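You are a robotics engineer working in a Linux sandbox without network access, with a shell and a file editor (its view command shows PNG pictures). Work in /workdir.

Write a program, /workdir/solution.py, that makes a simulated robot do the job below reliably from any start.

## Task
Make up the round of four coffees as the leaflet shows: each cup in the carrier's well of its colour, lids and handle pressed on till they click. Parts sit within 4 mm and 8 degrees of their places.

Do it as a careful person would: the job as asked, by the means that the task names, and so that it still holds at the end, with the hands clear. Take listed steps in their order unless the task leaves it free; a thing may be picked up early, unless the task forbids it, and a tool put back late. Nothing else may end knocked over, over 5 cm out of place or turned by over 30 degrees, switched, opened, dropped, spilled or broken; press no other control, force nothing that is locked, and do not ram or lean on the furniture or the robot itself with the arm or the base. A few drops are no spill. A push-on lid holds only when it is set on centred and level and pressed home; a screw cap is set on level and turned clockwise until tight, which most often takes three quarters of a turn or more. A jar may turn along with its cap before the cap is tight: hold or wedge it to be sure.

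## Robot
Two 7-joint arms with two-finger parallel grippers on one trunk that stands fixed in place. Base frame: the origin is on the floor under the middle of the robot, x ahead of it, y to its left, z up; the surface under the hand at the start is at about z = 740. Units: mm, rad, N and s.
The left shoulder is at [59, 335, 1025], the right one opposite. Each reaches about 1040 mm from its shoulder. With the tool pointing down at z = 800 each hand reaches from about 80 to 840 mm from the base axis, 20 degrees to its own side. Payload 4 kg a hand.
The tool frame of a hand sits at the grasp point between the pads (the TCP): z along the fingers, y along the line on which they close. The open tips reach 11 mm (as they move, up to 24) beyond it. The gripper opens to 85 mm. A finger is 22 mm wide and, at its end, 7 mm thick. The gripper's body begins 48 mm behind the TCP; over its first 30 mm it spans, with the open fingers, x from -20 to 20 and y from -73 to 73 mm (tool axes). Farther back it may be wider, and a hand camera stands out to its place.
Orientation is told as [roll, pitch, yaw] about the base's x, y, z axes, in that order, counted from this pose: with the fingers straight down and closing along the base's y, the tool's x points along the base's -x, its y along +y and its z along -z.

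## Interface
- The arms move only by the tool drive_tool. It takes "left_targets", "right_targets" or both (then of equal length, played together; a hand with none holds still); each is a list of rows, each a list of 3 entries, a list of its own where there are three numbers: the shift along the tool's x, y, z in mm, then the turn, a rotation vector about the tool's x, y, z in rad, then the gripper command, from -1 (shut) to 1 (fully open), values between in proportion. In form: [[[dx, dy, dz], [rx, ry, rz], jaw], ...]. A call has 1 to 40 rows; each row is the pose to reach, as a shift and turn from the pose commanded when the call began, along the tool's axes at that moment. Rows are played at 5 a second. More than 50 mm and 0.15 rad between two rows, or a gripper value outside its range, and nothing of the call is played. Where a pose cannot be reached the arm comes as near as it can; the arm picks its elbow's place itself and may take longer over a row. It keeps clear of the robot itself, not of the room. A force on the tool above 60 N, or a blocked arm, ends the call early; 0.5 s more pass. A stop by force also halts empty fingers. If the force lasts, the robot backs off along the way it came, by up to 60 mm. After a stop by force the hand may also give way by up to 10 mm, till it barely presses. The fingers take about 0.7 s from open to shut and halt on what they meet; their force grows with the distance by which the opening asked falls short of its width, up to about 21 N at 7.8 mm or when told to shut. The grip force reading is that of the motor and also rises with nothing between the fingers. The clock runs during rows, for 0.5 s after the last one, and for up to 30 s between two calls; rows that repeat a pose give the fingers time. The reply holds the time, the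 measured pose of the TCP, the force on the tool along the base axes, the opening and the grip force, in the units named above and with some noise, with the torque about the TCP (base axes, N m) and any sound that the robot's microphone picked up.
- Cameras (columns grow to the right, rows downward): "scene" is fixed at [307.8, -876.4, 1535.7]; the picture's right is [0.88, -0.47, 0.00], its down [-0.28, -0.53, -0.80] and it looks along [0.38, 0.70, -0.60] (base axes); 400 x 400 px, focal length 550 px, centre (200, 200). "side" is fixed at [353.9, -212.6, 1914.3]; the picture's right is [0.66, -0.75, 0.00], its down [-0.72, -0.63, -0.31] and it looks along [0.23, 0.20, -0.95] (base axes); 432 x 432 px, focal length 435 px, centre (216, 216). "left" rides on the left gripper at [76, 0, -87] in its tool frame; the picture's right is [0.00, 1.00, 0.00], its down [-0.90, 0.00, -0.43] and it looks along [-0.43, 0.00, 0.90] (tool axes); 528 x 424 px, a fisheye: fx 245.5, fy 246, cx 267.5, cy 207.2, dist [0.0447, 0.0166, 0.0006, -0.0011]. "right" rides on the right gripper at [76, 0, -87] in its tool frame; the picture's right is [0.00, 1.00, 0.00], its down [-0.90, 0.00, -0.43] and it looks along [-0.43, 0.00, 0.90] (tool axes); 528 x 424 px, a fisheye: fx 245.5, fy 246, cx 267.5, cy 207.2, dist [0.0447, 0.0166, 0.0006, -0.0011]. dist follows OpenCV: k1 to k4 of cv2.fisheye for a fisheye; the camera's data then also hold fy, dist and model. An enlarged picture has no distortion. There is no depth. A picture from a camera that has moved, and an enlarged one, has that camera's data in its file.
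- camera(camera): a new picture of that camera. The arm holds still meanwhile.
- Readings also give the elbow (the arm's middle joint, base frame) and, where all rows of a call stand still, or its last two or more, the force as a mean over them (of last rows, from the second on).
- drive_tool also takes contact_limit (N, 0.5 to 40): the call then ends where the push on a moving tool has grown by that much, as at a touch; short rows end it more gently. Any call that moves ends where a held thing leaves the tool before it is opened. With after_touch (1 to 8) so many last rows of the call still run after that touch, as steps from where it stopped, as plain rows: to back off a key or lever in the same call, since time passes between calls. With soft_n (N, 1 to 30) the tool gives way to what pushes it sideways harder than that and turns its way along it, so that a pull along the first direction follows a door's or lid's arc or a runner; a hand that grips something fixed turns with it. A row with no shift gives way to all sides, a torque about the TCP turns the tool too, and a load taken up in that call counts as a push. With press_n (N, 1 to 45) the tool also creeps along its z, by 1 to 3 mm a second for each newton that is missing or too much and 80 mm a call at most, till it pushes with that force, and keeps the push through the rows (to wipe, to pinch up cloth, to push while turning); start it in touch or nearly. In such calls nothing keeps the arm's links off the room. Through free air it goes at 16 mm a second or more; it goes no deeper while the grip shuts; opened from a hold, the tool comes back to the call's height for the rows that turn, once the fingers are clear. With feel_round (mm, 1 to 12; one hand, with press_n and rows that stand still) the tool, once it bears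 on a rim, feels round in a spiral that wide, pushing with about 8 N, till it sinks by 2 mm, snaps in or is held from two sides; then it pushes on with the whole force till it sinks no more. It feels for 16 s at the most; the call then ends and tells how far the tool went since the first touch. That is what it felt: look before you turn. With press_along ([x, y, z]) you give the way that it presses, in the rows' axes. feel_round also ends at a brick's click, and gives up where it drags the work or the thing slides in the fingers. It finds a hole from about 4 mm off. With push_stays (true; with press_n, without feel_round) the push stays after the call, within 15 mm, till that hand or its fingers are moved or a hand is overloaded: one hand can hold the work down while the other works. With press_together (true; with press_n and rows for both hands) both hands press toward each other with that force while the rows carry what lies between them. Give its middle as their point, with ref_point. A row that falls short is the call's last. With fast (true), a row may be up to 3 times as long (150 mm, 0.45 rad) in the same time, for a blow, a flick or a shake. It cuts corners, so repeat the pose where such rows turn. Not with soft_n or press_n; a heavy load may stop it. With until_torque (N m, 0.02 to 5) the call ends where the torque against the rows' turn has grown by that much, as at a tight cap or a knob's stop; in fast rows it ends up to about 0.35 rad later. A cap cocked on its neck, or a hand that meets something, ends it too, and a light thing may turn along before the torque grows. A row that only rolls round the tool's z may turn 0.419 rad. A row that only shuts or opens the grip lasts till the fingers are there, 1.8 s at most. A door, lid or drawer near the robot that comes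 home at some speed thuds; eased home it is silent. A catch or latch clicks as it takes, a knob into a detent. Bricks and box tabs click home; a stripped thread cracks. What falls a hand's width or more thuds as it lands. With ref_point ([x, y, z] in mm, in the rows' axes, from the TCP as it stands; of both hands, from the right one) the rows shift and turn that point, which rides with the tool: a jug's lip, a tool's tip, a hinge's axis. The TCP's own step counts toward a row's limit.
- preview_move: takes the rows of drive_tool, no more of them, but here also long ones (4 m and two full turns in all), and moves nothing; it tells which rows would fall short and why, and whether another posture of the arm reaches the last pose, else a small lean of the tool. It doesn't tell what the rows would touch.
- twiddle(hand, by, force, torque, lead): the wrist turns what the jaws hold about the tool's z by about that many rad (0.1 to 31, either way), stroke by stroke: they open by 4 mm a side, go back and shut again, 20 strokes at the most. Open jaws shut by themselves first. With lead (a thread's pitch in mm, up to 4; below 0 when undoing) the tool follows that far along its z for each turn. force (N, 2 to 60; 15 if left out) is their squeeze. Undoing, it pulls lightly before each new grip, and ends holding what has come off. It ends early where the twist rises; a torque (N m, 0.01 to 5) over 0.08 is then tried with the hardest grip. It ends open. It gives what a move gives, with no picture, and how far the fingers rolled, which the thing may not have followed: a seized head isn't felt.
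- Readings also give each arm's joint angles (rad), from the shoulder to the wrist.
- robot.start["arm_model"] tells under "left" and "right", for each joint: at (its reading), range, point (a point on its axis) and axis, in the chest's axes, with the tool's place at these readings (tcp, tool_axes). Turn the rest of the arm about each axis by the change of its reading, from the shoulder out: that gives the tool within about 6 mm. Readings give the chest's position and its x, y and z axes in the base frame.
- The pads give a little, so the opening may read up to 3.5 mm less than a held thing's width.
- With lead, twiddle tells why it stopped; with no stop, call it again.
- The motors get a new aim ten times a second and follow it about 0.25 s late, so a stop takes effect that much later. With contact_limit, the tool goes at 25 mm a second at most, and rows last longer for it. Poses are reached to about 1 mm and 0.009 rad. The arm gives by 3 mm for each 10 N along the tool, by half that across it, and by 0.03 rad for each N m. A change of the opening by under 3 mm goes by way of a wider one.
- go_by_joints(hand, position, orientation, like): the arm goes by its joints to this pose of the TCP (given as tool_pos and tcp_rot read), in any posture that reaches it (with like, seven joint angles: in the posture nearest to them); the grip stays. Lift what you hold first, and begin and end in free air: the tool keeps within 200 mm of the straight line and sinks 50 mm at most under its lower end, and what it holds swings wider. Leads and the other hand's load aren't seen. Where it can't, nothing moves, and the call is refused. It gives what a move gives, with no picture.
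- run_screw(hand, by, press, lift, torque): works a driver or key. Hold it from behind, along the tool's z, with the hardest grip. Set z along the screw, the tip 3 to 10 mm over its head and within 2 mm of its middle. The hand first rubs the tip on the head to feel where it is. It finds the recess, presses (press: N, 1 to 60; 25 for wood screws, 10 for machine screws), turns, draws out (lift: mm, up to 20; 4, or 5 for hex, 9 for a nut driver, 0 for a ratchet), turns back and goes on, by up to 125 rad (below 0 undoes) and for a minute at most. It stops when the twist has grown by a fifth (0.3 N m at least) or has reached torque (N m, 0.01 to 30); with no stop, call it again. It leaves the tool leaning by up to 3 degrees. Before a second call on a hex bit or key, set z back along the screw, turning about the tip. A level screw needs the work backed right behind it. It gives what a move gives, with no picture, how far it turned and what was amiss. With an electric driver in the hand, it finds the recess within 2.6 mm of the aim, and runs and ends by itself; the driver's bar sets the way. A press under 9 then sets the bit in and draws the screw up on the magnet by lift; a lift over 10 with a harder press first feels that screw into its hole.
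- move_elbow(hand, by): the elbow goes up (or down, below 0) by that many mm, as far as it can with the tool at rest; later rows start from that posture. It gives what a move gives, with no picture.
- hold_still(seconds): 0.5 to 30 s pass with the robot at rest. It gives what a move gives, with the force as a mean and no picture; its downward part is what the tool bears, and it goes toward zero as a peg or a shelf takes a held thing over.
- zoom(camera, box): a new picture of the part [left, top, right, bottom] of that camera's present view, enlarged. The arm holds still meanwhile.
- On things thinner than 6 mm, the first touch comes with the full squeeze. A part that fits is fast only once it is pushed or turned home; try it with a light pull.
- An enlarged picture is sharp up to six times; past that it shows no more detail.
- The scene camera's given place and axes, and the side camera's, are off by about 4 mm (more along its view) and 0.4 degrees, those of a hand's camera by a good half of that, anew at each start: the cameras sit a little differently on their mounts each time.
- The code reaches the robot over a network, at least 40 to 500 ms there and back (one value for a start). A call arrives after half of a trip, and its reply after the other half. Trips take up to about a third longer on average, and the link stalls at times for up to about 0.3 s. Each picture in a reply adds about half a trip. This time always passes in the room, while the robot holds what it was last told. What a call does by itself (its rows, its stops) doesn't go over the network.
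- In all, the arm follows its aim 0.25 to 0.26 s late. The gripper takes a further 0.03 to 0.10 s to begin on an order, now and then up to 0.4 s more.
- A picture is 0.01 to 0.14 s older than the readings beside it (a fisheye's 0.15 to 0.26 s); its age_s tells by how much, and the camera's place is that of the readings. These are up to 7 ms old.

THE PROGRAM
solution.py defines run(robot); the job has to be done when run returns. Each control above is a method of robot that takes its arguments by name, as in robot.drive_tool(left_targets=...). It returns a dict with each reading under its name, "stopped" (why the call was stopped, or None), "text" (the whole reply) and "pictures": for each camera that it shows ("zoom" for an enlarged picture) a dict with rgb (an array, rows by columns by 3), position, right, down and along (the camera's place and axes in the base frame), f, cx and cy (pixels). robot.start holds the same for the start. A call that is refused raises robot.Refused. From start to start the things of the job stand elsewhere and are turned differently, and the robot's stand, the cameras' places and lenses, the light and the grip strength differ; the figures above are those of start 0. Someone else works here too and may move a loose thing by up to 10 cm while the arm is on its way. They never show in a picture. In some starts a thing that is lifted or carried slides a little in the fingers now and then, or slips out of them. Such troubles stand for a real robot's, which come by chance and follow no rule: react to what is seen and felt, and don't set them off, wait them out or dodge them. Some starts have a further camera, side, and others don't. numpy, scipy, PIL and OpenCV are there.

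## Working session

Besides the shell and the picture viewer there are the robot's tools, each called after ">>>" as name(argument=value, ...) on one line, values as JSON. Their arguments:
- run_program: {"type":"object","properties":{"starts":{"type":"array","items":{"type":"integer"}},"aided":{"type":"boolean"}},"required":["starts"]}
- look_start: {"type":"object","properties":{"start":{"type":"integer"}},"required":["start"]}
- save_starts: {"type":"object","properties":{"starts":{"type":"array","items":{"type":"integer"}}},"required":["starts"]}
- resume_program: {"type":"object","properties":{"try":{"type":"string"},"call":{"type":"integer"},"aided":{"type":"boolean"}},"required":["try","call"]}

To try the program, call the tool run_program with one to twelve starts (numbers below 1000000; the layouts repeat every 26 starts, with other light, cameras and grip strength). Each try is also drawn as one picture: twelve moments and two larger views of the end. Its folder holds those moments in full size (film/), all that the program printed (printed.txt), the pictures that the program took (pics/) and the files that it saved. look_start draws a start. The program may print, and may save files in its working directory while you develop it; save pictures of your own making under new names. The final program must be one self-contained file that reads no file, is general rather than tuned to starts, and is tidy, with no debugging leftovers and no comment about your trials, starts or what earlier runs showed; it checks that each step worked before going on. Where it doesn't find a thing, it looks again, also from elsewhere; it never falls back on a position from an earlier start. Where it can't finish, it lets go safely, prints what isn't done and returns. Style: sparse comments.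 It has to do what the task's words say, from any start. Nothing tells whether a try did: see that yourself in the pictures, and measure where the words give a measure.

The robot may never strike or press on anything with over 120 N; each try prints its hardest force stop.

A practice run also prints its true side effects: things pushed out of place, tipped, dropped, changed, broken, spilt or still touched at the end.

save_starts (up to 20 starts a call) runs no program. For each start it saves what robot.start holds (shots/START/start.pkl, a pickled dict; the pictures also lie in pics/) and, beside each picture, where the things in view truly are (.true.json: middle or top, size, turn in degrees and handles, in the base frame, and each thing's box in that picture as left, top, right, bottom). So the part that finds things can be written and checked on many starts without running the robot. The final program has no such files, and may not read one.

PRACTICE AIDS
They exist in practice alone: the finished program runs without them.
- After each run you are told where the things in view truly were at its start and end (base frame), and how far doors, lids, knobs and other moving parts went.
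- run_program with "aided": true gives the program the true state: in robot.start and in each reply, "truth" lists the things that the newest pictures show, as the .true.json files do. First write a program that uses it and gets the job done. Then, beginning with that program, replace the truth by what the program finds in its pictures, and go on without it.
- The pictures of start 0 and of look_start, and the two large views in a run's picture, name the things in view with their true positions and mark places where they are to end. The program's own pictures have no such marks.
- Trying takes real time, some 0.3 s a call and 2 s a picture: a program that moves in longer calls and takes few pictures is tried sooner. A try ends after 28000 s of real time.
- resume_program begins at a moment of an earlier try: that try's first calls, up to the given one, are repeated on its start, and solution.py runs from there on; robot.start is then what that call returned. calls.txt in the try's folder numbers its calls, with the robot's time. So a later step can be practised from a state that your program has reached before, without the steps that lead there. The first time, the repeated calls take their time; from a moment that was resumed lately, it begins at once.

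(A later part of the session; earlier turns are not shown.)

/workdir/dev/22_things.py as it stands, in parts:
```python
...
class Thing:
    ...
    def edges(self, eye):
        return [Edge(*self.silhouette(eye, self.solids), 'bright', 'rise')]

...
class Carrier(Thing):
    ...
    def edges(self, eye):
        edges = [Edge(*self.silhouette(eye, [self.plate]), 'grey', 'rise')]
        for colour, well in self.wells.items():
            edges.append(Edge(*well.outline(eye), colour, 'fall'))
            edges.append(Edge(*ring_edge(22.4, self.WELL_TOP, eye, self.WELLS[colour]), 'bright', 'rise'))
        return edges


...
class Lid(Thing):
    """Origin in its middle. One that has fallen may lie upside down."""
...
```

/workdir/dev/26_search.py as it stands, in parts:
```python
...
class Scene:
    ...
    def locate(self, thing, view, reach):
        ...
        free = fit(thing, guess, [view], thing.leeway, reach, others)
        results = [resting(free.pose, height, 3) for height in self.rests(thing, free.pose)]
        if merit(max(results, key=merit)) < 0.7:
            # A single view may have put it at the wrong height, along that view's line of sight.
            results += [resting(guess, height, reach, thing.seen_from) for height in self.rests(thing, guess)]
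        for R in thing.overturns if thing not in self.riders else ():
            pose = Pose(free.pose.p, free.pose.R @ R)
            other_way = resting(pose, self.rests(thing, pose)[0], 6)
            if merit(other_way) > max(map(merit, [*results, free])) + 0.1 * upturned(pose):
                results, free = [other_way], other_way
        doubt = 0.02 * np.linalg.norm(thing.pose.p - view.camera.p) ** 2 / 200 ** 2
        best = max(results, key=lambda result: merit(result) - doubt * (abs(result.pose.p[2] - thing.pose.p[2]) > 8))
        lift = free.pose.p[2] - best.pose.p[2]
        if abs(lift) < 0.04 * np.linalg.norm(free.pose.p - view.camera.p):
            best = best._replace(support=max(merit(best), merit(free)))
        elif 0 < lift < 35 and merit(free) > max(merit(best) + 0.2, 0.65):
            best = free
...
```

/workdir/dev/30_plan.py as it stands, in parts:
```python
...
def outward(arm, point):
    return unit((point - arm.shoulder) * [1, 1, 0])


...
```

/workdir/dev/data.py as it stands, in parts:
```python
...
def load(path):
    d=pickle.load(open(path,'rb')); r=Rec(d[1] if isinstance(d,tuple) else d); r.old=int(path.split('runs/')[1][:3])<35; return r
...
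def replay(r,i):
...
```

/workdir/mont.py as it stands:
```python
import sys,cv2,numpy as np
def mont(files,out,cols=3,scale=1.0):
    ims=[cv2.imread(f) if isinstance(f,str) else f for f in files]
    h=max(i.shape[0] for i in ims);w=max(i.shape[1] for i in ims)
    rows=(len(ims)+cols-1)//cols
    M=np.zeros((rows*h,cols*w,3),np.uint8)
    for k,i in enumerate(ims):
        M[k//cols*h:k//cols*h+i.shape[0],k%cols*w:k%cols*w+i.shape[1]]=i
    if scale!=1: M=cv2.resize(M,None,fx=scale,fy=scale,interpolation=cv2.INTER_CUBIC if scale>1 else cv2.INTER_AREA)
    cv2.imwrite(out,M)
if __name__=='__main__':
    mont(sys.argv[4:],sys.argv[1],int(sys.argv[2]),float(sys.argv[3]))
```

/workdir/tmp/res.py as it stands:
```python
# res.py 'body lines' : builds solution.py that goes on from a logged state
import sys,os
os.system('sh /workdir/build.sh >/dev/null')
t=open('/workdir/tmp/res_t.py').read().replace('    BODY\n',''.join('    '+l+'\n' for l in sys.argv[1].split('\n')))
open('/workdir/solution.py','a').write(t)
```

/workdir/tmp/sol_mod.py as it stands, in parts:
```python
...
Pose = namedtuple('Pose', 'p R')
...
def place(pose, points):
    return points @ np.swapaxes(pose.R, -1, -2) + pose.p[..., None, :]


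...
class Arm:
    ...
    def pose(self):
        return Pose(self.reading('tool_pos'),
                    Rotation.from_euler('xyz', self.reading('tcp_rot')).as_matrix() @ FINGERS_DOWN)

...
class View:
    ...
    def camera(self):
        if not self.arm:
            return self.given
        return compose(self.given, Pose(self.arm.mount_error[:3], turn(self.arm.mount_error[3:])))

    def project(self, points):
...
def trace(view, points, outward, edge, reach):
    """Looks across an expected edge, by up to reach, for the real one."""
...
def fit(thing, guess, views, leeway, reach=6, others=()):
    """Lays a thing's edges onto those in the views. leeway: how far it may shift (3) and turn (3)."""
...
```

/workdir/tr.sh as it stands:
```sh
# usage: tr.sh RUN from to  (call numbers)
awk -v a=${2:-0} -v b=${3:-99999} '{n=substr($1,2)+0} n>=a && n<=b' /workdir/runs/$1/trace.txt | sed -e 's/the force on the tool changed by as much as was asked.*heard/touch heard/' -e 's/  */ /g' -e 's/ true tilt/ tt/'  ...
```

View /workdir/tmp/a.png

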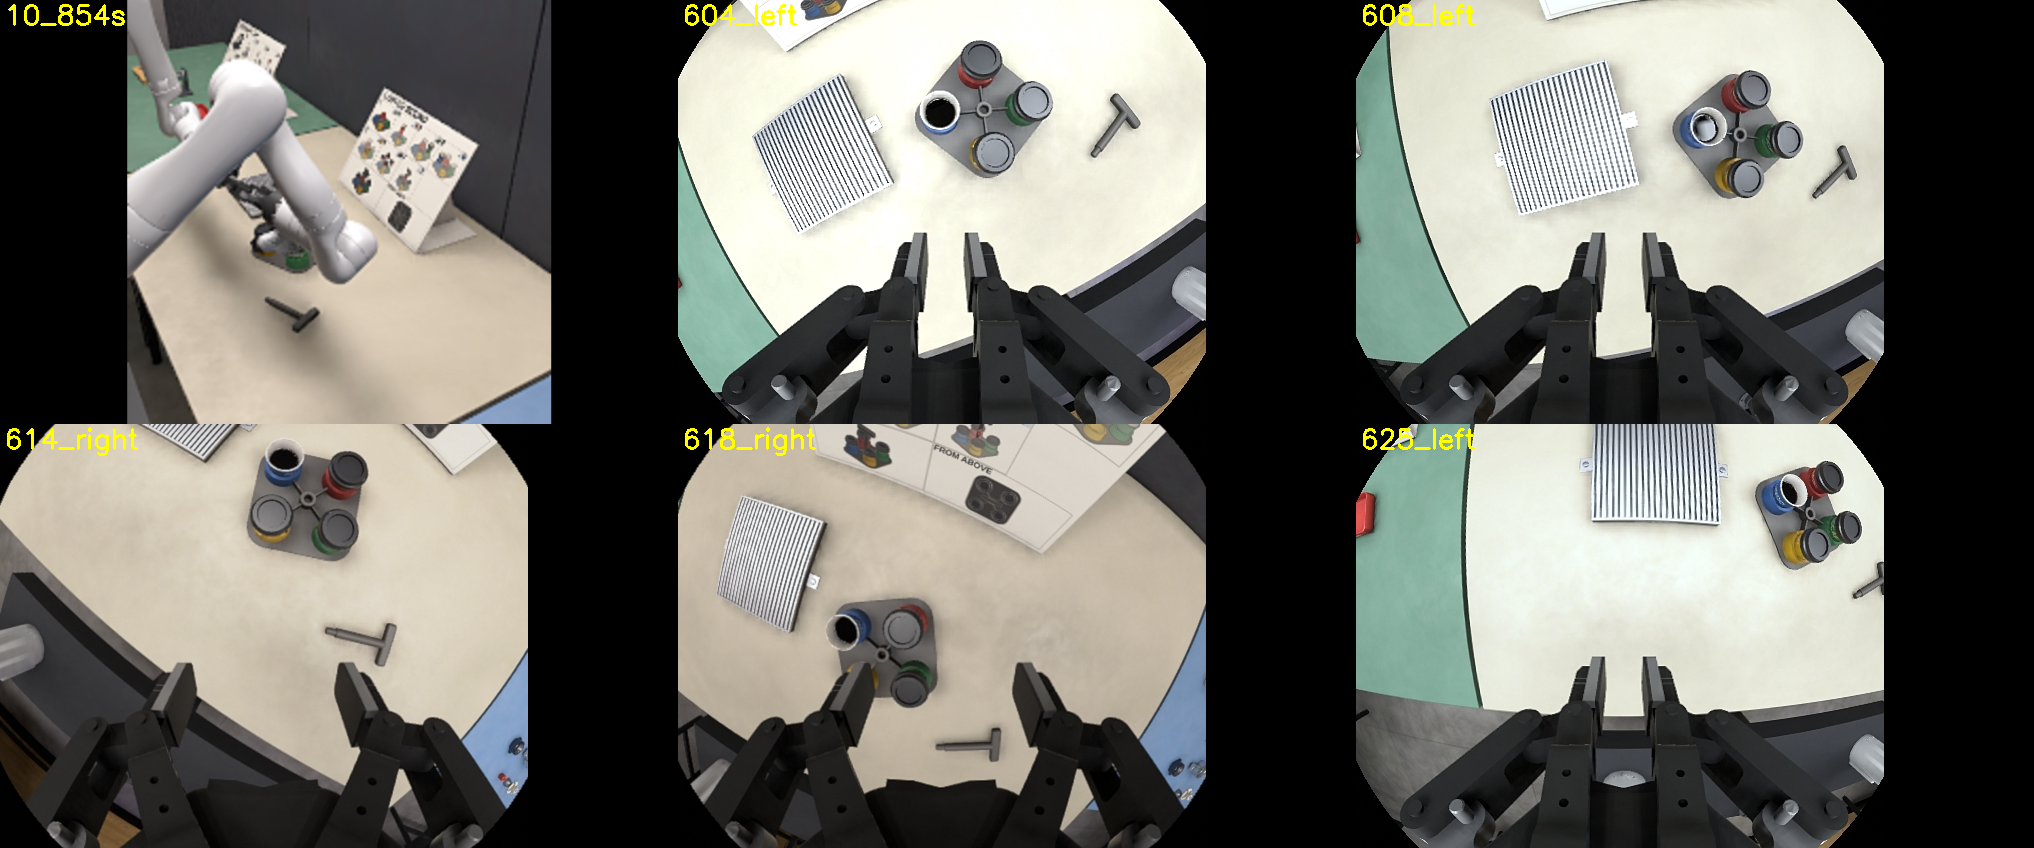

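```bash
cd /workdir; cat tmp/flip.sh tmp/flip_t.py; for r in 036_start2 048_start42 048_start43 048_start44 063_start118; do echo == $r; grep -A9 "== hand_over" runs/$r/trace.txt | grep "jaw\|hold\|SETB\| at " | cut -c1-170; done
cat > solution.py <<'E'
def run(robot):
    s = robot.start
    print({k: v for k, v in s.items() if 'opening' in k or 'tool_pos' in k or 'tcp_rot' in k or 'force' in k})
    print(s.get('text', '')[:300])
    for c in ('left', 'right', 'scene'):
        r = robot.camera(camera=c)
        print(c, [(t['centre'], t['tilt'], t['yaw']) for t in r.get('truth', []) if 'lid' in t['name']])
E
```

```text
# flip.sh RUN PIC ACTIVE N : turns N lids upside down, then does the rest of the job
python3 /workdir/tmp/res.py "job = _restore(robot, '$1', $2, '$3')
sc = job.scene
for lid in sorted(sc.lids, key=lambda l: np.linalg.norm(l.pose.p))[$4]:
    arm = job.take(lid, table_seat(lid, lid.pose))
    arm.hold = compose(arm.hold, Pose(np.zeros(3), Lid.overturns[0]))
    job.hand_over(arm, table_seat(lid, lid.pose if 0 else arm.taken_from))
    job.put_back(job.active)
_say('==== flipped')
while len(job.covered) < 4: job.attempt(job.cover)
job.withdraw()"

# ---- practice only: turns lids upside down before they are needed ----
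_cover = Job.cover; _done = []
def _flip_first(job):
    if not _done:
        _done.append(1)
        for lid in sorted(job.scene.lids, key=lambda l: np.linalg.norm(l.pose.p[:2] - [500, 300]))[:2]:
            try:
                arm = job.take(lid, table_seat(lid, lid.pose))
                arm.hold = compose(arm.hold, Pose(np.zeros(3), Lid.overturns[0]))
                job.hand_over(arm, table_seat(lid, arm.taken_from))
                job.put_back(job.active)
            except Setback as e:
                print('harness:', e); job.recover()
        _say('==== flipped')
    return _cover(job)
Job.cover = _flip_first
== 036_start2
[18 347s]   at right (455 89 1000) yaw (115) tilt (90) j (-0.3 1.3 -1.1 1.5 -0.6 1.0 -0.3)
[20 353s]   at left (426 201 1020) yaw (-65) tilt (78) j (-0.2 0.6 0.5 2.2 -1.3 1.7 -1.1)
[27 366s]   jaw 0 -> 57.3 grip 43.5 (444.7 115.0 1001.5) F (0.0 -0.5 0.6)
[28 368s]   jaw 73.0 -> 73.3 grip 0.1 (455.3 88.4 999.5) F (0.7 -0.2 -0.4)
[31 374s]   at right (470 -540 1080) yaw (157) tilt (0) j (-1.0 0.5 -0.8 1.3 0.3 1.5 -0.2)
[34 382s]   at left (610 -187 858) yaw (169) tilt (17) j (0.9 1.1 0.4 0.7 -0.2 1.1 -0.6)
[36 389s]   jaw 70.0 -> 70.8 grip 0.1 (611.2 -187.2 765.0) F (-0.2 -0.6 0.0)
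[160 588s]   at right (450 -12 1000) yaw (90) tilt (90) j (-0.7 1.7 -1.5 2.0 0.0 0.3 -0.5)
[162 594s]   at left (451 104 1000) yaw (-90) tilt (90) j (-0.1 0.8 0.1 2.0 -1.4 1.7 -0.8)
[167 604s]   jaw 0 -> 57.0 grip 43.1 (450.7 14.2 1000.1) F (0.7 0.8 -0.1)
[168 605s]   jaw 73.0 -> 73.9 grip 0.0 (451.3 -11.4 999.2) F (0.3 0.2 0.2)
[171 612s]   at right (470 -540 1080) yaw (157) tilt (0) j (-1.1 0.7 -1.4 1.3 0.7 1.7 -0.5)
[173 618s]   at left (497 -46 856) yaw (-169) tilt (0) j (0.9 0.8 0.3 1.3 -0.2 1.1 -0.7)
[175 619s]       hold sup 0.98/71 (0.7 0.1 13.8) open 57.0 lid (496.7 -45.6 842.3) tilt 0.1 ERR (-0.3 0.4 0.3) true tilt 0 yaw 173.0
== 048_start42
[208 329s]   at right (449 -13 999) yaw (90) tilt (90) j (-0.4 1.0 -0.6 2.0 -1.4 1.1 -0.9)
[210 333s]   at left (449 102 1001) yaw (-90) tilt (90) j (-0.1 0.8 0.1 2.0 -1.4 1.7 0.7)
[215 342s]   jaw 0 -> 57.1 grip 37.5 (449.6 12.2 1000.3) F (0.3 1.4 0.4)
[216 344s]   jaw 73.0 -> 73.3 grip 0.0 (448.3 -14.1 999.5) F (0.0 -0.1 -0.5)
[219 351s]   at right (470 -540 1080) yaw (157) tilt (0) j (-0.8 0.4 -0.5 1.3 0.2 1.5 -0.1)
[221 357s]   at left (460 -81 856) yaw (90) tilt (0) j (0.8 0.8 0.1 1.3 -0.1 1.1 0.8)
[223 364s]   jaw 70.0 -> 70.0 grip 0.1 (458.7 -80.2 761.7) F (0.1 -0.3 0.5)
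[246 403s]   at right (450 -13 1000) yaw (90) tilt (90) j (-0.6 1.2 -1.1 2.0 -1.2 0.7 -1.0)
[248 407s]   at left (450 101 1002) yaw (-90) tilt (90) j (-0.1 0.8 0.2 2.0 -1.4 1.8 0.7)
[252 416s]   jaw 0 -> 57.2 grip 37.3 (450.3 11.3 1001.6) F (0.6 -0.1 1.0)
[253 417s]   jaw 73.0 -> 73.1 grip 0.0 (449.9 -14.0 1001.2) F (0.8 0.6 0.0)
[256 425s]   at right (470 -540 1080) yaw (157) tilt (0) j (-1.1 0.6 -1.1 1.3 0.5 1.6 -0.4)
[256 425s]   SETBACK the lid cannot be placed with this grip
== 048_start43
[402 666s]   at left (455 -89 1006) yaw (-152) tilt (60) j (0.4 0.7 0.0 1.5 -1.1 1.4 -0.0)
[404 673s]   at right (430 -204 982) yaw (84) tilt (99) j (-0.8 1.1 -0.4 2.1 -1.2 1.4 -0.6)
[410 683s]   jaw 0 -> 56.7 grip 33.0 (445.6 -116.2 994.9) F (-0.3 0.7 0.9)
[411 685s]   jaw 73.0 -> 72.9 grip 0.0 (454.9 -90.6 1006.3) F (0.6 -0.3 0.5)
[414 691s]   at left (470 540 1080) yaw (-157) tilt (0) j (-0.1 0.4 0.5 1.3 -0.2 1.5 0.2)
[417 699s]   at right (693 189 859) yaw (-157) tilt (26) j (0.7 1.2 -0.3 0.6 0.5 1.0 -0.5)
[419 706s]   jaw 70.0 -> 70.0 grip 0.1 (694.7 186.8 763.7) F (0.1 -2.3 -0.8)
[441 747s]   at left (454 -89 1007) yaw (-152) tilt (55) j (0.2 0.6 -0.2 1.6 -1.0 1.1 -0.1)
[443 752s]   at right (423 -196 967) yaw (85) tilt (106) j (-0.6 1.2 -0.2 2.2 -1.3 1.7 -0.4)
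[448 762s]   jaw 0 -> 56.8 grip 32.8 (444.1 -112.0 992.5) F (-0.7 -0.3 0.2)
[449 764s]   jaw 73.0 -> 72.8 grip 0.1 (452.5 -87.6 1005.7) F (-0.5 -0.9 0.4)
[452 770s]   at left (470 540 1080) yaw (-157) tilt (0) j (-0.3 0.3 0.2 1.3 -0.1 1.5 0.1)
[455 778s]   at right (718 95 858) yaw (-157) tilt (17) j (0.6 1.2 -0.1 0.6 0.2 1.1 -0.3)
[457 785s]   jaw 70.0 -> 70.3 grip 0.1 (720.8 93.9 763.6) F (-0.7 -0.6 0.8)
[517 889s]   at left (450 14 1001) yaw (-90) tilt (83) j (-0.1 0.8 -0.1 2.0 -1.4 1.4 -1.0)
[519 893s]   at right (449 -102 1001) yaw (90) tilt (90) j (-0.4 0.9 -0.3 2.0 -1.3 1.4 0.7)
[523 902s]   jaw 0 -> 57.7 grip 32.4 (449.3 -11.5 1001.6) F (-0.8 -0.6 0.8)
[524 903s]   jaw 73.0 -> 73.2 grip 0.1 (449.6 14.4 1002.8) F (-0.5 0.9 0.2)
[527 911s]   at left (470 540 1080) yaw (-157) tilt (0) j (-0.5 0.4 -0.1 1.3 0.0 1.5 0.1)
[529 917s]   at right (533 -26 855) yaw (-101) tilt (0) j (0.4 0.8 -0.2 1.3 0.2 1.0 0.7)
[531 918s]       hold sup 0.95/66 (0.1 0.4 13.1) open 57.7 lid (533.8 -26.0 840.3) tilt 0.1 ERR (0.8 -0.0 -0.7) true tilt 0 yaw -155.0
[608 1047s]   at left (449 13 1000) yaw (-90) tilt (90) j (-0.2 0.9 -0.3 2.1 -1.5 1.4 -1.0)
[610 1051s]   at right (449 -101 1001) yaw (90) tilt (90) j (-0.3 0.8 -0.1 2.0 -1.3 1.5 0.5)
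[614 1059s]   jaw 0 -> 56.9 grip 32.5 (449.5 -11.4 1000.3) F (-0.6 -0.3 0.1)
[615 1061s]   jaw 73.0 -> 73.7 grip 0.1 (447.9 15.2 999.9) F (0.5 -0.4 -0.2)
[618 1069s]   at left (470 540 1080) yaw (-157) tilt (0) j (-0.6 0.4 -0.2 1.3 0.1 1.5 0.0)
[620 1075s]   at right (418 31 856) yaw (-101) tilt (0) j (0.7 0.7 -0.1 1.6 0.1 0.9 0.5)
[622 1077s]       hold sup 0.98/66 (-0.0 0.5 13.9) open 56.9 lid (421.1 28.7 842.4) tilt 0.1 ERR (1.1 0.7 0.4) true tilt 0 yaw 32.0
== 048_start44
[201 345s]   at right (450 -13 1000) yaw (89) tilt (90) j (-0.7 1.6 -1.5 2.0 -0.2 0.3 -0.3)
[203 350s]   at left (458 103 1013) yaw (-90) tilt (83) j (-0.0 0.8 0.2 1.9 -1.3 1.7 -1.0)
[210 362s]   jaw 0 -> 57.0 grip 36.1 (450.4 13.7 1001.2) F (-1.7 -0.1 0.6)
[211 364s]   jaw 73.0 -> 73.2 grip 0.1 (449.8 -13.1 999.9) F (0.1 0.9 0.1)
[214 370s]   at right (470 -540 1080) yaw (157) tilt (0) j (-1.1 0.6 -1.2 1.3 0.6 1.6 -0.4)
[216 377s]   at left (553 -224 857) yaw (146) tilt (9) j (0.9 1.2 0.1 0.5 -0.0 1.3 -0.3)
[218 384s]   jaw 70.0 -> 69.9 grip 0.0 (553.7 -223.8 761.8) F (0.6 0.8 0.2)
[240 423s]   at right (453 91 1006) yaw (152) tilt (60) j (-0.3 1.2 -1.5 1.4 0.3 0.9 -0.9)
[242 429s]   at left (438 206 1000) yaw (-84) tilt (90) j (-0.4 0.9 0.2 2.1 -1.2 1.8 -0.7)
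[246 438s]   jaw 0 -> 57.0 grip 35.5 (447.4 117.3 1000.1) F (-0.4 0.3 0.4)
[247 439s]   jaw 73.0 -> 72.7 grip 0.0 (454.4 90.7 1008.9) F (-0.7 0.5 -0.2)
[250 446s]   at right (470 -540 1080) yaw (157) tilt (0) j (-1.2 0.7 -1.5 1.3 0.7 1.7 -0.5)
[253 454s]   at left (718 -219 859) yaw (157) tilt (34) j (0.8 1.2 0.1 0.7 0.2 0.8 -0.5)
[255 461s]   jaw 70.0 -> 70.8 grip 0.0 (718.0 -218.7 764.1) F (-0.8 0.6 0.3)
[343 612s]   at right (450 -13 1000) yaw (90) tilt (90) j (-0.7 1.6 -1.5 2.0 -0.0 0.3 -2.2)
[345 616s]   at left (449 103 999) yaw (-90) tilt (90) j (-0.3 0.9 -0.1 2.0 -1.3 1.6 0.5)
[349 624s]   jaw 0 -> 56.8 grip 35.9 (448.9 13.2 999.5) F (0.2 0.1 -1.3)
[350 626s]   jaw 73.0 -> 73.6 grip 0.0 (448.7 -12.6 999.2) F (-1.1 -0.3 0.1)
[353 634s]   at right (470 -540 1080) yaw (157) tilt (0) j (-1.2 0.8 -1.5 1.3 0.8 1.7 -0.6)
[355 640s]   at left (598 89 856) yaw (124) tilt (0) j (0.4 0.8 0.0 1.2 -0.0 1.1 0.6)
[357 642s]       hold sup 0.96/70 (0.3 0.2 13.1) open 56.8 lid (597.1 88.2 843.1) tilt 0.2 ERR (0.1 0.2 -0.9) true tilt 0 yaw 171.0
[388 699s]   at right (450 -13 1000) yaw (89) tilt (90) j (-0.7 1.6 -1.5 2.0 -0.2 0.3 -0.3)
[390 704s]   at left (455 104 1012) yaw (-90) tilt (83) j (-0.0 0.8 0.2 1.9 -1.3 1.7 -1.0)
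[396 715s]   jaw 0 -> 57.1 grip 35.6 (447.7 15.2 1000.5) F (-1.7 0.9 0.8)
[397 716s]   jaw 73.0 -> 72.7 grip 0.0 (447.4 -11.9 999.4) F (0.1 -0.7 0.5)
[400 723s]   at right (470 -540 1080) yaw (157) tilt (0) j (-1.1 0.6 -1.2 1.3 0.6 1.6 -0.4)
[402 729s]   at left (649 -6 857) yaw (180) tilt (9) j (0.7 1.0 0.3 1.0 -0.2 1.1 -0.4)
[404 731s]       hold sup 0.79/48 (-4.1 0.2 17.9) open 57.1 lid (646.7 -5.3 837.9) tilt 0.3 ERR (-2.3 -0.3 -3.1)!! true tilt 0 yaw 6.0
== 063_start118
[350 468s]   at right (450 -13 1000) yaw (90) tilt (90) j (-0.2 0.9 -0.3 2.1 -1.5 1.4 -1.0)
[352 472s]   at left (449 104 1000) yaw (-90) tilt (90) j (-0.1 0.8 0.2 2.0 -1.4 1.8 0.5)
[358 481s]   jaw 0 -> 54.3 grip 31.0 (448.8 14.4 999.8) F (0.3 0.4 0.3)
[359 482s]   jaw 73.0 -> 73.2 grip 0.1 (449.0 -12.1 1000.2) F (0.1 1.1 -0.5)
[362 489s]   at right (470 -540 1080) yaw (157) tilt (0) j (-0.6 0.4 -0.2 1.3 0.1 1.5 0.0)
[364 495s]   at left (378 -38 856) yaw (101) tilt (1) j (1.0 0.6 0.2 1.6 -0.1 0.9 0.6)
[366 496s]       hold sup 0.94/62 (0.3 -0.2 19.1) open 54.3 lid (378.0 -39.1 838.5) tilt 0.2 ERR (0.0 -1.1 -0.5) true tilt 1 yaw 56.0
```

>>> resume_program(try="065_start141", call=539, aided=true)

```text
start 141: the program ran to its end; ended at 848 s after 3 calls; force stops 0; side effects: none; picture: runs/066_start141/film.png
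truly, at the start (base frame, mm): cup carrier middle [605.0, 7.0, 755.0], turned -153.0 degrees; red espresso cup middle [640.0, 200.0, 785.0], turned 104.0 degrees; green espresso cup middle [713.0, 339.0, 785.0], turned -50.0 degrees; blue espresso cup middle [566.0, 403.0, 767.0], turned 131.0 degrees; yellow espresso cup middle [530.0, 259.0, 767.0], turned -127.0 degrees; espresso lid middle [688.0, -159.0, 748.0], turned -173.0 degrees; espresso lid middle [760.0, -242.0, 748.0], turned 98.0 degrees; espresso lid middle [620.0, -377.0, 748.0], turned 30.0 degrees; espresso lid middle [856.0, -371.0, 748.0], turned 125.0 degrees; carrier handle middle [491.0, -197.0, 748.0], turned 24.0 degrees
truly, at the end (base frame, mm): cup carrier middle [711.0, 15.0, 755.0], turned -92.0 degrees; red espresso cup middle [759.0, 60.0, 774.0], turned 136.0 degrees; green espresso cup middle [756.0, -32.0, 774.0], turned 0.0 degrees; blue espresso cup middle [667.0, 63.0, 774.0], turned 154.0 degrees; yellow espresso cup middle [665.0, -29.0, 774.0], turned -57.0 degrees; espresso lid middle [688.0, -159.0, 748.0], turned -173.0 degrees; espresso lid middle [760.0, -242.0, 748.0], turned 98.0 degrees; espresso lid middle [620.0, -378.0, 748.0], turned 30.0 degrees; espresso lid middle [660.0, 20.0, 772.0], turned 149.0 degrees; carrier handle middle [491.0, -197.0, 748.0], turned 24.0 degrees
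{'left_tool_pos': [451.4, 11.3, 1000.0], 'left_tcp_rot': [1.568, -0.581, -3.135], 'left_ft_force': [0.0, 0.1, -0.1], 'left_mean force': [4.29, 3.07, 6.76], 'left_opening': 0.0, 'left_grip_force': 26.1, 'right_tool_pos': [404.8, 33.6, 1048.8], 'right_tcp_rot': [1.483, -0.995, 0.292], 'right_ft_force': [0.4, 0.3, -0.2], 'right_mean force': [-4.39, -3.02, -6.81], 'right_opening': 0.0, 'right_grip_force': 27.3}
clock: 846.6
left_tool_pos: [451.4, 11.3, 1000.0]
left_tcp_rot: [1.568, -0.581, -3.135]
left_ft_force: [0.0, 0.1, -0.1]
left_mean force: [4.29, 3.07, 6.76]
left_moment: [0.02, 0.02, 0.02]
left_opening: 0.0
left_grip_force: 26.1
left_joint angles: [-0.016, 0.841, -0.052, 2.056, -1.585, 1.525, 0.747]

left [([688.0, -159.0, 748.0], 0, -173.0), ([760.0, -242.0, 748.0], 0, 98.0), ([620.0, -378.0, 748.0], 0, 30.0), ([660.0, 20.0, 772.0], 123, 149.0)]
right [([688.0, -159.0, 748.0], 0, -173.0), ([760.0, -242.0, 748.0], 0, 98.0), ([620.0, -378.0, 748.0], 0, 30.0), ([660.0, 20.0, 772.0], 123, 149.0)]
scene [([688.0, -159.0, 748.0], 0, -173.0), ([760.0, -242.0, 748.0], 0, 98.0), ([620.0, -378.0, 748.0], 0, 30.0), ([660.0, 20.0, 772.0], 123, 149.0)]
```

```bash
cd /workdir; cp bak/solution_065.py solution.py; python3 -c "import solution; print('restored')"; export PYTHONPATH=dev:tmp:$PYTHONPATH; W=170 sh tr.sh 063_start118 300 375 | grep -v seated; cat dev/20_view.py; cat tmp/l1.py
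```

```text
restored
[300 403s] at right (605 -106 850) yaw (-124) tilt (0) j (0.1 0.9 -0.5 1.2 0.4 1.1 0.3)
[302 405s] pic 54 right
[302 405s] measure True sup 0.94/77 lid (605.2 -106.3 747.8) tilt 0.0 ERR (0.2 0.7 -0.2) tt 0 yaw -36.0
[302 405s] measure False sup 0.00/82 lid (583.9 -154.4 747.8) tilt 0.0 ERR (-21.1 -47.4 -0.2)!! tt 0 yaw -36.0
[302 405s] measure False sup 0.00/82 lid (583.9 -154.4 747.8) tilt 0.0 ERR (-21.1 -47.4 -0.2)!! tt 0 yaw -36.0
[302 405s] measure True sup 0.82/92 lid (574.1 -12.7 747.8) tilt 180.0 ERR (0.1 -0.7 -0.2) tt 180 yaw 0.0
[302 405s] find lid True (574.1 -12.7 747.8)
[306 412s] pic 55 right
[306 412s] measure True sup 0.97/93 lid (605.5 -106.3 747.8) tilt 0.0 ERR (0.5 0.7 -0.2) tt 0 yaw -36.0
[312 418s] jaw 0 -> 56.7 grip 30.6 (604.9 -105.9 760.8) F (0.0 0.0 0.1)
[315 422s] pic 56 right
[315 422s] hold sup 1.00/70 (0.0 -0.1 12.9) open 56.7 lid (604.4 -106.6 842.6) tilt 0.0 ERR (0.4 0.4 -0.4) tt 0 yaw -35.0
[317 425s] at right (402 -56 856) yaw (-101) tilt (0) j (0.2 0.6 -0.7 1.8 0.5 0.9 0.2)
[319 426s] pic 57 right
[319 426s] hold sup 0.84/0 (0.0 -0.1 12.9) open 56.7 lid (400.8 -55.9 841.4) tilt 0.2 ERR (-0.2 0.1 -0.6) tt 0 yaw -12.0
[319 426s] measure True sup 0.80/266 carrier (445.7 -58.6 755.5) tilt 0.0 yaw -104.7 ERR (-0.3 0.4 0.5) tt 0 yaw -105.0
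[321 428s] at right (412 -2 856) yaw (-101) tilt (0) j (0.3 0.7 -0.7 1.7 0.5 0.9 0.2)
[325 432s] pic 58 right
[325 432s] hold sup 0.61/0 (0.0 -0.1 12.9) open 56.7 lid (411.3 -2.5 816.7) tilt 0.2 ERR (0.3 0.5 -0.3) tt 0 yaw -12.0
[325 432s] stayed True
[329 437s]  row 6 (right hand): touch  (412.4 -1.5 816.4) F (-0.2 0.4 0.9) open 56.7
[329 437s] inserted (-0.1 0.7 1.2)
[330 439s]  row 4 (right hand): touch heard: snap (412.7 -1.4 815.4) F (-0.7 0.7 1.3) open 56.7
[331 440s] pressed True (412.7 -1.3 815.4) F (-0.7 -0.3 0.5)
[332 441s] jaw 70.0 -> 70.8 grip 0.1 (412.7 -1.3 815.4) F (-0.1 -0.3 -1.2)
[332 441s] == cover cpu 41
[335 445s] at right (574 -13 850) yaw (-135) tilt (0) j (0.3 0.9 -0.5 1.1 0.4 1.2 -0.0)
[337 446s] pic 59 right
[337 446s] measure True sup 0.78/92 lid (574.2 -11.7 747.8) tilt 180.0 ERR (0.2 0.3 -0.2) tt 180 yaw 0.0
[341 453s] pic 60 right
[341 453s] measure True sup 0.83/97 lid (573.7 -12.2 747.8) tilt 180.0 ERR (-0.3 -0.2 -0.2) tt 180 yaw 0.0
[344 456s] jaw 0 -> 56.3 grip 31.2 (573.6 -12.3 760.9) F (1.2 -0.1 0.2)
[347 460s] pic 61 right
[347 460s] hold sup 0.74/0 (0.1 0.0 13.1) open 56.3 lid (573.3 -10.9 842.3) tilt 180.0 ERR (0.3 0.1 -0.7) tt 180 yaw 0.0
[347 460s] == hand_over right cpu 42
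[350 468s] at right (450 -13 1000) yaw (90) tilt (90) j (-0.2 0.9 -0.3 2.1 -1.5 1.4 -1.0)
[352 472s] at left (449 104 1000) yaw (-90) tilt (90) j (-0.1 0.8 0.2 2.0 -1.4 1.8 0.5)
[358 481s] jaw 0 -> 54.3 grip 31.0 (448.8 14.4 999.8) F (0.3 0.4 0.3)
[359 482s] jaw 73.0 -> 73.2 grip 0.1 (449.0 -12.1 1000.2) F (0.1 1.1 -0.5)
[362 489s] at right (470 -540 1080) yaw (157) tilt (0) j (-0.6 0.4 -0.2 1.3 0.1 1.5 0.0)
[364 495s] at left (378 -38 856) yaw (101) tilt (1) j (1.0 0.6 0.2 1.6 -0.1 0.9 0.6)
[366 496s] pic 62 left
[366 496s] hold sup 0.94/62 (0.3 -0.2 19.1) open 54.3 lid (378.0 -39.1 838.5) tilt 0.2 ERR (0.0 -1.1 -0.5) tt 1 yaw 56.0
[366 496s] measure True sup 0.79/322 carrier (445.0 -59.2 755.5) tilt 0.0 yaw -105.0 ERR (-1.0 -0.2 0.5) tt 0 yaw -105.0
[369 499s] at left (389 -92 862) yaw (101) tilt (1) j (1.0 0.7 0.2 1.4 -0.2 1.0 0.6)
[373 503s] pic 63 left
[373 503s] hold sup 0.74/0 (0.3 -0.2 19.1) open 54.3 lid (389.5 -92.5 820.0) tilt 0.2 ERR (0.5 -0.5 -0.0) tt 1 yaw 56.0
[373 503s] stayed True


COLOURS = ('red', 'green', 'blue', 'yellow')
# Hue, its spread and the saturation from which a colour counts.
TINTS = {'red': (0.0, 0.42, 0.2), 'green': (2.45, 0.6, 0.12), 'blue': (3.8, 0.5, 0.22), 'yellow': (0.85, 0.35, 0.22)}
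NOMINAL_TABLE = 740.0
CAMERA_MOUNT = np.array([76.0, 0.0, -87.0])


def ramp(value, start, end):
    return np.clip((value - start) / (end - start), 0, 1)


def grid(xs, ys, zs):
    return np.stack(np.meshgrid(xs, ys, zs), -1).reshape(-1, 3).astype(float)


class View:
    """One picture with its camera. Colours are taken relative to the table's."""

    def __init__(self, picture, arm=None, white=None):
        self.data, self.arm = picture, arm
        self.rgb = np.asarray(picture['rgb'], np.float32)
        axes = Rotation.from_matrix(np.array([picture[k] for k in ('right', 'down', 'along')]).T).as_matrix()
        self.given = Pose(np.array(picture['position'], float), axes)
        self.blocked = np.zeros(self.rgb.shape[:2], np.uint8)
        if picture.get('model') == 'fisheye':
            rows, columns = np.indices(self.blocked.shape)
            self.blocked[np.hypot(columns - picture['cx'], rows - picture['cy']) > 1.12 * picture['f']] = 1
        if arm:
            self.tool = arm.pose
            self.given = Pose(self.tool.p + self.tool.R @ CAMERA_MOUNT, axes)
            self.block_hand(arm.opening)
        self.white = self.table_colour() if white is None else white
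        self.channels = self.split()

    @property
    def camera(self):
        if not self.arm:
            return self.given
        return compose(self.given, Pose(self.arm.mount_error[:3], turn(self.arm.mount_error[3:])))

    def project(self, points):
        camera, data = self.camera, self.data
        local = (points - camera.p) @ camera.R
        if data.get('model') == 'fisheye':
            radius = np.hypot(local[..., 0], local[..., 1]) + 1e-9
            angle = np.minimum(np.arctan2(radius, local[..., 2]), 1.7)
            scale = angle * np.polyval([*data['dist'][::-1], 1], angle ** 2) / radius
        else:
            scale = 1 / np.maximum(local[..., 2], 1e-3)
        focal = [data['f'], data.get('fy', data['f'])]
        return local[..., :2] * scale[..., None] * focal + [data['cx'] - 0.5, data['cy'] - 0.5]

    def block_hand(self, opening):
        grow = max(1, round(self.data['f'] * 0.022))
        for block in hand_blocks(opening):
            outline = np.concatenate([block, (block[:, None] + block[None]).reshape(-1, 3) / 2])
            pixels = np.clip(self.project(place(self.tool, outline)), -5000, 5000)
            hull = cv2.convexHull(pixels.round().astype(np.int32))
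            cv2.fillConvexPoly(self.blocked, hull, 1)
            cv2.polylines(self.blocked, [hull], True, 1, 2 * grow)

    def read(self, image, pixels, outside=0):
        flat = np.asarray(pixels, np.float32).reshape(-1, 2)
        padded = np.concatenate([flat, np.zeros((-len(flat) % 512 or 512, 2), np.float32)]).reshape(-1, 512, 2)
        values = cv2.remap(image, padded, None, cv2.INTER_LINEAR, borderMode=cv2.BORDER_CONSTANT, borderValue=outside)
        return values.reshape(-1, *image.shape[2:])[:len(flat)].reshape(*pixels.shape[:-1], *image.shape[2:])

    def sees(self, pixels):
        return self.read(self.blocked, pixels, 1) == 0

    def table_colour(self):
        pixels = self.project(grid(np.arange(330, 850, 8), np.arange(-500, 500, 8), NOMINAL_TABLE))
        colours = self.read(self.rgb, pixels[self.sees(pixels)])
        if len(colours) < 50:
            colours = self.rgb.reshape(-1, 3)
        return np.median(colours[colours.sum(1) >= np.quantile(colours.sum(1), 0.4)], axis=0) + 1e-3

    def split(self):
        """Contrasts for finding edges, and shares from 0 to 1 for telling what is where."""
        r, g, b = np.moveaxis(self.rgb / self.white, -1, 0).astype(np.float32)
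        grey = (r + g + b) / 3
        channels = {'grey': grey, 'bright': np.max([r, g, b], axis=0),
                    'red': r - g, 'green': 2 * (g - r), 'blue': b - r, 'yellow': (r + g) / 2 - b}
        u, v = r - (g + b) / 2, 0.866 * (g - b)
        saturation, hue = np.hypot(u, v) / (grey + 0.2), np.arctan2(v, u)
        for colour, (middle, spread, least) in TINTS.items():
            channels['is ' + colour] = (ramp(saturation, 0.75 * least, 1.25 * least)
                                        * ramp(abs(wrap(hue - middle)), spread + 0.1, spread - 0.1))
        channels['coloured'] = np.max([channels['is ' + colour] for colour in COLOURS], axis=0)
        channels['plain'] = 1 - channels['coloured']
        channels['dark'] = ramp(grey, 0.78, 0.58) * channels['plain']
        channels['pale'] = ramp(grey, 0.55, 0.75) * channels['plain']
        channels['light'] = cv2.blur(grey, (9, 9))
        channels['burnt'] = np.float32(self.rgb[..., 1] > 244)
        channels['bare'] = cv2.erode(ramp(grey, 0.62, 0.8) * channels['plain'], np.ones((4, 4)))
        return channels
import re,glob,numpy as np
rows=[]
for p in sorted(glob.glob('/workdir/runs/0[45][0-9]_*/trace.txt')):
    if int(p.split('/')[-2][:3])<45: continue
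    s=open(p).read()
    for blk in re.split(r'== ',s):
        if not blk.startswith('cover') or 'inserted' not in blk: continue
        pre,post=blk.split('inserted',1)
        ins=[float(x) for x in re.match(r' \((.*?)\)',post).group(1).split()]
        tail=pre.split('stayed')[-1]
        hold=re.findall(r'hold sup.*lid \((.*?)\) tilt (\S+) ERR \((.*?)\)',pre)
        seats=re.findall(r'seated .*? cup \((.*?)\) tilt \S+ ERR \((.*?)\)',pre)
        if not hold or not seats: continue
        lp,le=[np.array(x.split(),float) for x in (hold[-1][0],hold[-1][2])]
        cp,ce=min(([np.array(x.split(),float) for x in c] for c in seats[-4:]),key=lambda c:np.linalg.norm((c[0]-lp)[:2]))
        off=(ce-le)
        m=re.search(r'pressed (\w+)',post)
        rows.append((p.split('/')[-2],tail.count('stopped in row'),ins[2],round(np.hypot(*off[:2]),1),round(off[2],1),m and m.group(1),post.split('pressed')[0].count('stopped in row')))
print(len(rows))
print('dz',np.quantile([r[2] for r in rows],[0,.05,.25,.5,.75,.95,1]),'off',np.quantile([r[3] for r in rows],[.25,.5,.75,.9,.98,1]))
print('dz+err',np.quantile([r[2]+r[4] for r in rows],[0,.05,.25,.5,.75,.95,1]))
for r in rows:
    if r[1]>1 or r[2]>2.4 or r[3]>2.2 or r[5]!='True' or r[6]>1: print(*r)
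```

```bash
cd /workdir && export PYTHONPATH=dev:tmp:$PYTHONPATH OMP_NUM_THREADS=1 OPENBLAS_NUM_THREADS=1; cat runs/065_start141/pics/399_right.json; echo; cat > tmp/f1.py <<'E'
# support of the recess's far arc for lids that truly lie either way up
from data import *
def arc(v,pose,reach=2.0):
    t=Lid('lid',pose); eye=(v.camera.p-pose.p)@pose.R
    e=t.edges(eye)[1]
    if not len(e.points): return 0,0
    pts,out=place(pose,e.points),e.outward@pose.R.T
    px,nr,sc,w,seen=trace(v,pts,out,e,reach)
    return (w[seen].mean() if seen.any() else 0),seen.sum()
rows=[]
for f in sorted(glob.glob('/workdir/runs/0[3-6][0-9]_*/log.pkl')):
    name=f[14:-8]
    if os.path.getsize(f)<1000 or not (name[:3] in('048','059','063','064') or name=='036_start2'): continue
    r=load(f)
    for i,l in enumerate(r.log):
        if not l['truth']: continue
        cam=np.array(l['pic']['position'])
        near=[t for t in l['truth'] if 'lid' in t['name'] and np.linalg.norm(t['centre']-cam)<260 and (t['tilt']<8 or t['tilt']>172) and not 800<t['centre'][2]<807]
        if not near: continue
        sc,a,v=replay(r,i)
        for t in near:
            c=np.array(t['centre'],float); px=v.project(c)
            if abs(px[0]-267)>60 or not 120<px[1]<300: continue
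            res=fit(Lid('lid'),Pose(c,np.eye(3)),[v],(2,2,0,0,0,0),3,[])
            s,n=arc(v,res.pose)
            rows.append((name,i,t['tilt']>90,np.linalg.norm(c-cam),c[2],s,n,res.support))
pickle.dump(rows,open('tmp/f1.pkl','wb'))
for lo,hi in ((0,150),(150,260)):
  for held in (0,1):
    for up in (0,1):
        R=[r for r in rows if lo<r[3]<=hi and r[2]==up and (r[4]>760)==held]
        if R: print('dist',lo,hi,'held',held,'upturned',up,len(R),np.quantile([r[5] for r in R],[0,.01,.05,.25,.5,.75,.95,1]),'n',np.quantile([r[6] for r in R],[0,.05,.5]))
E
timeout 560 python3 tmp/f1.py
```

```text
{"position": [631.9, -83.6, 890.3], "right": [0.9243, 0.3817, 0.0002], "down": [0.3772, -0.9136, -0.1519], "along": [-0.0578, 0.1405, -0.9883], "f": 245.5, "cx": 267.5, "cy": 207.2, "fy": 246.0, "dist": [0.0447, 0.0166, 0.0006, -0.0011], "model": "fisheye", "age_s": 0.219}
dist 0 150 held 0 upturned 0 163 [0.78 0.91 0.98 1.   1.   1.   1.   1.  ] n [ 7. 20. 23.]
dist 0 150 held 0 upturned 1 8 [0. 0. 0. 0. 0. 0. 0. 0.] n [22. 22. 23.]
dist 0 150 held 1 upturned 0 481 [0.59 0.8  0.88 0.97 1.   1.   1.   1.  ] n [ 9. 21. 23.]
dist 0 150 held 1 upturned 1 19 [0.   0.   0.   0.   0.   0.   0.04 0.06] n [22.  22.9 23. ]
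dist 150 260 held 0 upturned 0 190 [0.   0.   0.15 1.   1.   1.   1.   1.  ] n [ 0.  6. 19.]
dist 150 260 held 0 upturned 1 11 [0. 0. 0. 0. 0. 0. 0. 0.] n [11. 11. 20.]
```

```bash
cd /workdir && export PYTHONPATH=dev:tmp:$PYTHONPATH OMP_NUM_THREADS=1 OPENBLAS_NUM_THREADS=1; python3 - <<'E'
import pickle,numpy as np
rows=pickle.load(open('tmp/f1.pkl','rb'))
for r in rows:
    if (not r[2] and r[5]<0.7) or (r[2] and r[4]<760): print(r[0],r[1],'up' if r[2] else '  ',f'd {r[3]:.0f} z {r[4]:.0f} arc {r[5]:.2f} n {r[6]} sup {r[7]:.2f}')
print(np.quantile([r[3] for r in rows if r[3]>150],[0,.1,.5,.9,1]), np.quantile([r[3] for r in rows if r[3]<150],[0,.1,.5,.9,1]))
E
```

```text
036_start2 17 up d 204 z 748 arc 0.00 n 20 sup 0.50
036_start2 18 up d 127 z 748 arc 0.00 n 22 sup 0.46
048_start43 13    d 250 z 748 arc 0.00 n 17 sup 0.19
048_start43 78 up d 255 z 748 arc 0.00 n 11 sup 0.64
048_start43 80 up d 259 z 748 arc 0.00 n 11 sup 0.30
048_start43 86 up d 210 z 748 arc 0.00 n 19 sup 0.53
048_start43 87 up d 127 z 748 arc 0.00 n 22 sup 0.25
048_start43 91 up d 202 z 748 arc 0.00 n 20 sup 0.51
048_start43 97 up d 205 z 748 arc 0.00 n 20 sup 0.51
048_start43 98 up d 127 z 748 arc 0.00 n 23 sup 0.54
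048_start44 53 up d 204 z 748 arc 0.00 n 19 sup 0.50
048_start44 54 up d 127 z 748 arc 0.00 n 23 sup 0.42
048_start44 58 up d 204 z 748 arc 0.00 n 20 sup 0.55
048_start44 59 up d 129 z 748 arc 0.00 n 23 sup 0.46
059_start78 37    d 216 z 748 arc 0.00 n 0 sup 1.00
059_start81 26    d 251 z 748 arc 0.67 n 6 sup 0.71
059_start81 27    d 242 z 748 arc 0.33 n 3 sup 0.08
059_start84 37    d 220 z 748 arc 0.00 n 0 sup 1.00
063_start105 37    d 216 z 748 arc 0.00 n 0 sup 1.00
063_start105 45    d 259 z 748 arc 0.22 n 9 sup 0.16
063_start116 37    d 215 z 748 arc 0.00 n 0 sup 1.00
063_start118 59 up d 204 z 748 arc 0.00 n 20 sup 0.53
063_start118 60 up d 127 z 748 arc 0.00 n 23 sup 0.42
063_start119 24    d 173 z 748 arc 0.09 n 22 sup 0.25
063_start119 25    d 237 z 748 arc 0.62 n 20 sup 0.56
063_start121 13    d 249 z 748 arc 0.00 n 16 sup 0.20
064_start117 33    d 253 z 748 arc 0.00 n 4 sup 0.50
064_start123 39    d 128 z 843 arc 0.69 n 21 sup 0.90
064_start123 45    d 127 z 844 arc 0.65 n 22 sup 0.66
064_start126 45    d 256 z 748 arc 0.29 n 14 sup 0.17
064_start130 42    d 219 z 748 arc 0.00 n 0 sup 1.00
064_start130 59    d 222 z 748 arc 0.00 n 0 sup 1.00
064_start131 45    d 258 z 748 arc 0.37 n 11 sup 0.20
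064_start131 49    d 129 z 842 arc 0.59 n 21 sup 0.87
064_start131 60 up d 203 z 748 arc 0.00 n 19 sup 0.54
064_start131 61 up d 126 z 748 arc 0.00 n 23 sup 0.44
064_start131 62 up d 204 z 748 arc 0.00 n 20 sup 0.50
064_start131 63 up d 128 z 748 arc 0.00 n 23 sup 0.41
[173.01543284 201.55071322 204.79895019 219.17093785 259.43369095] [102.99888349 124.30164922 126.11098287 129.30436961 134.4950185 ]
```

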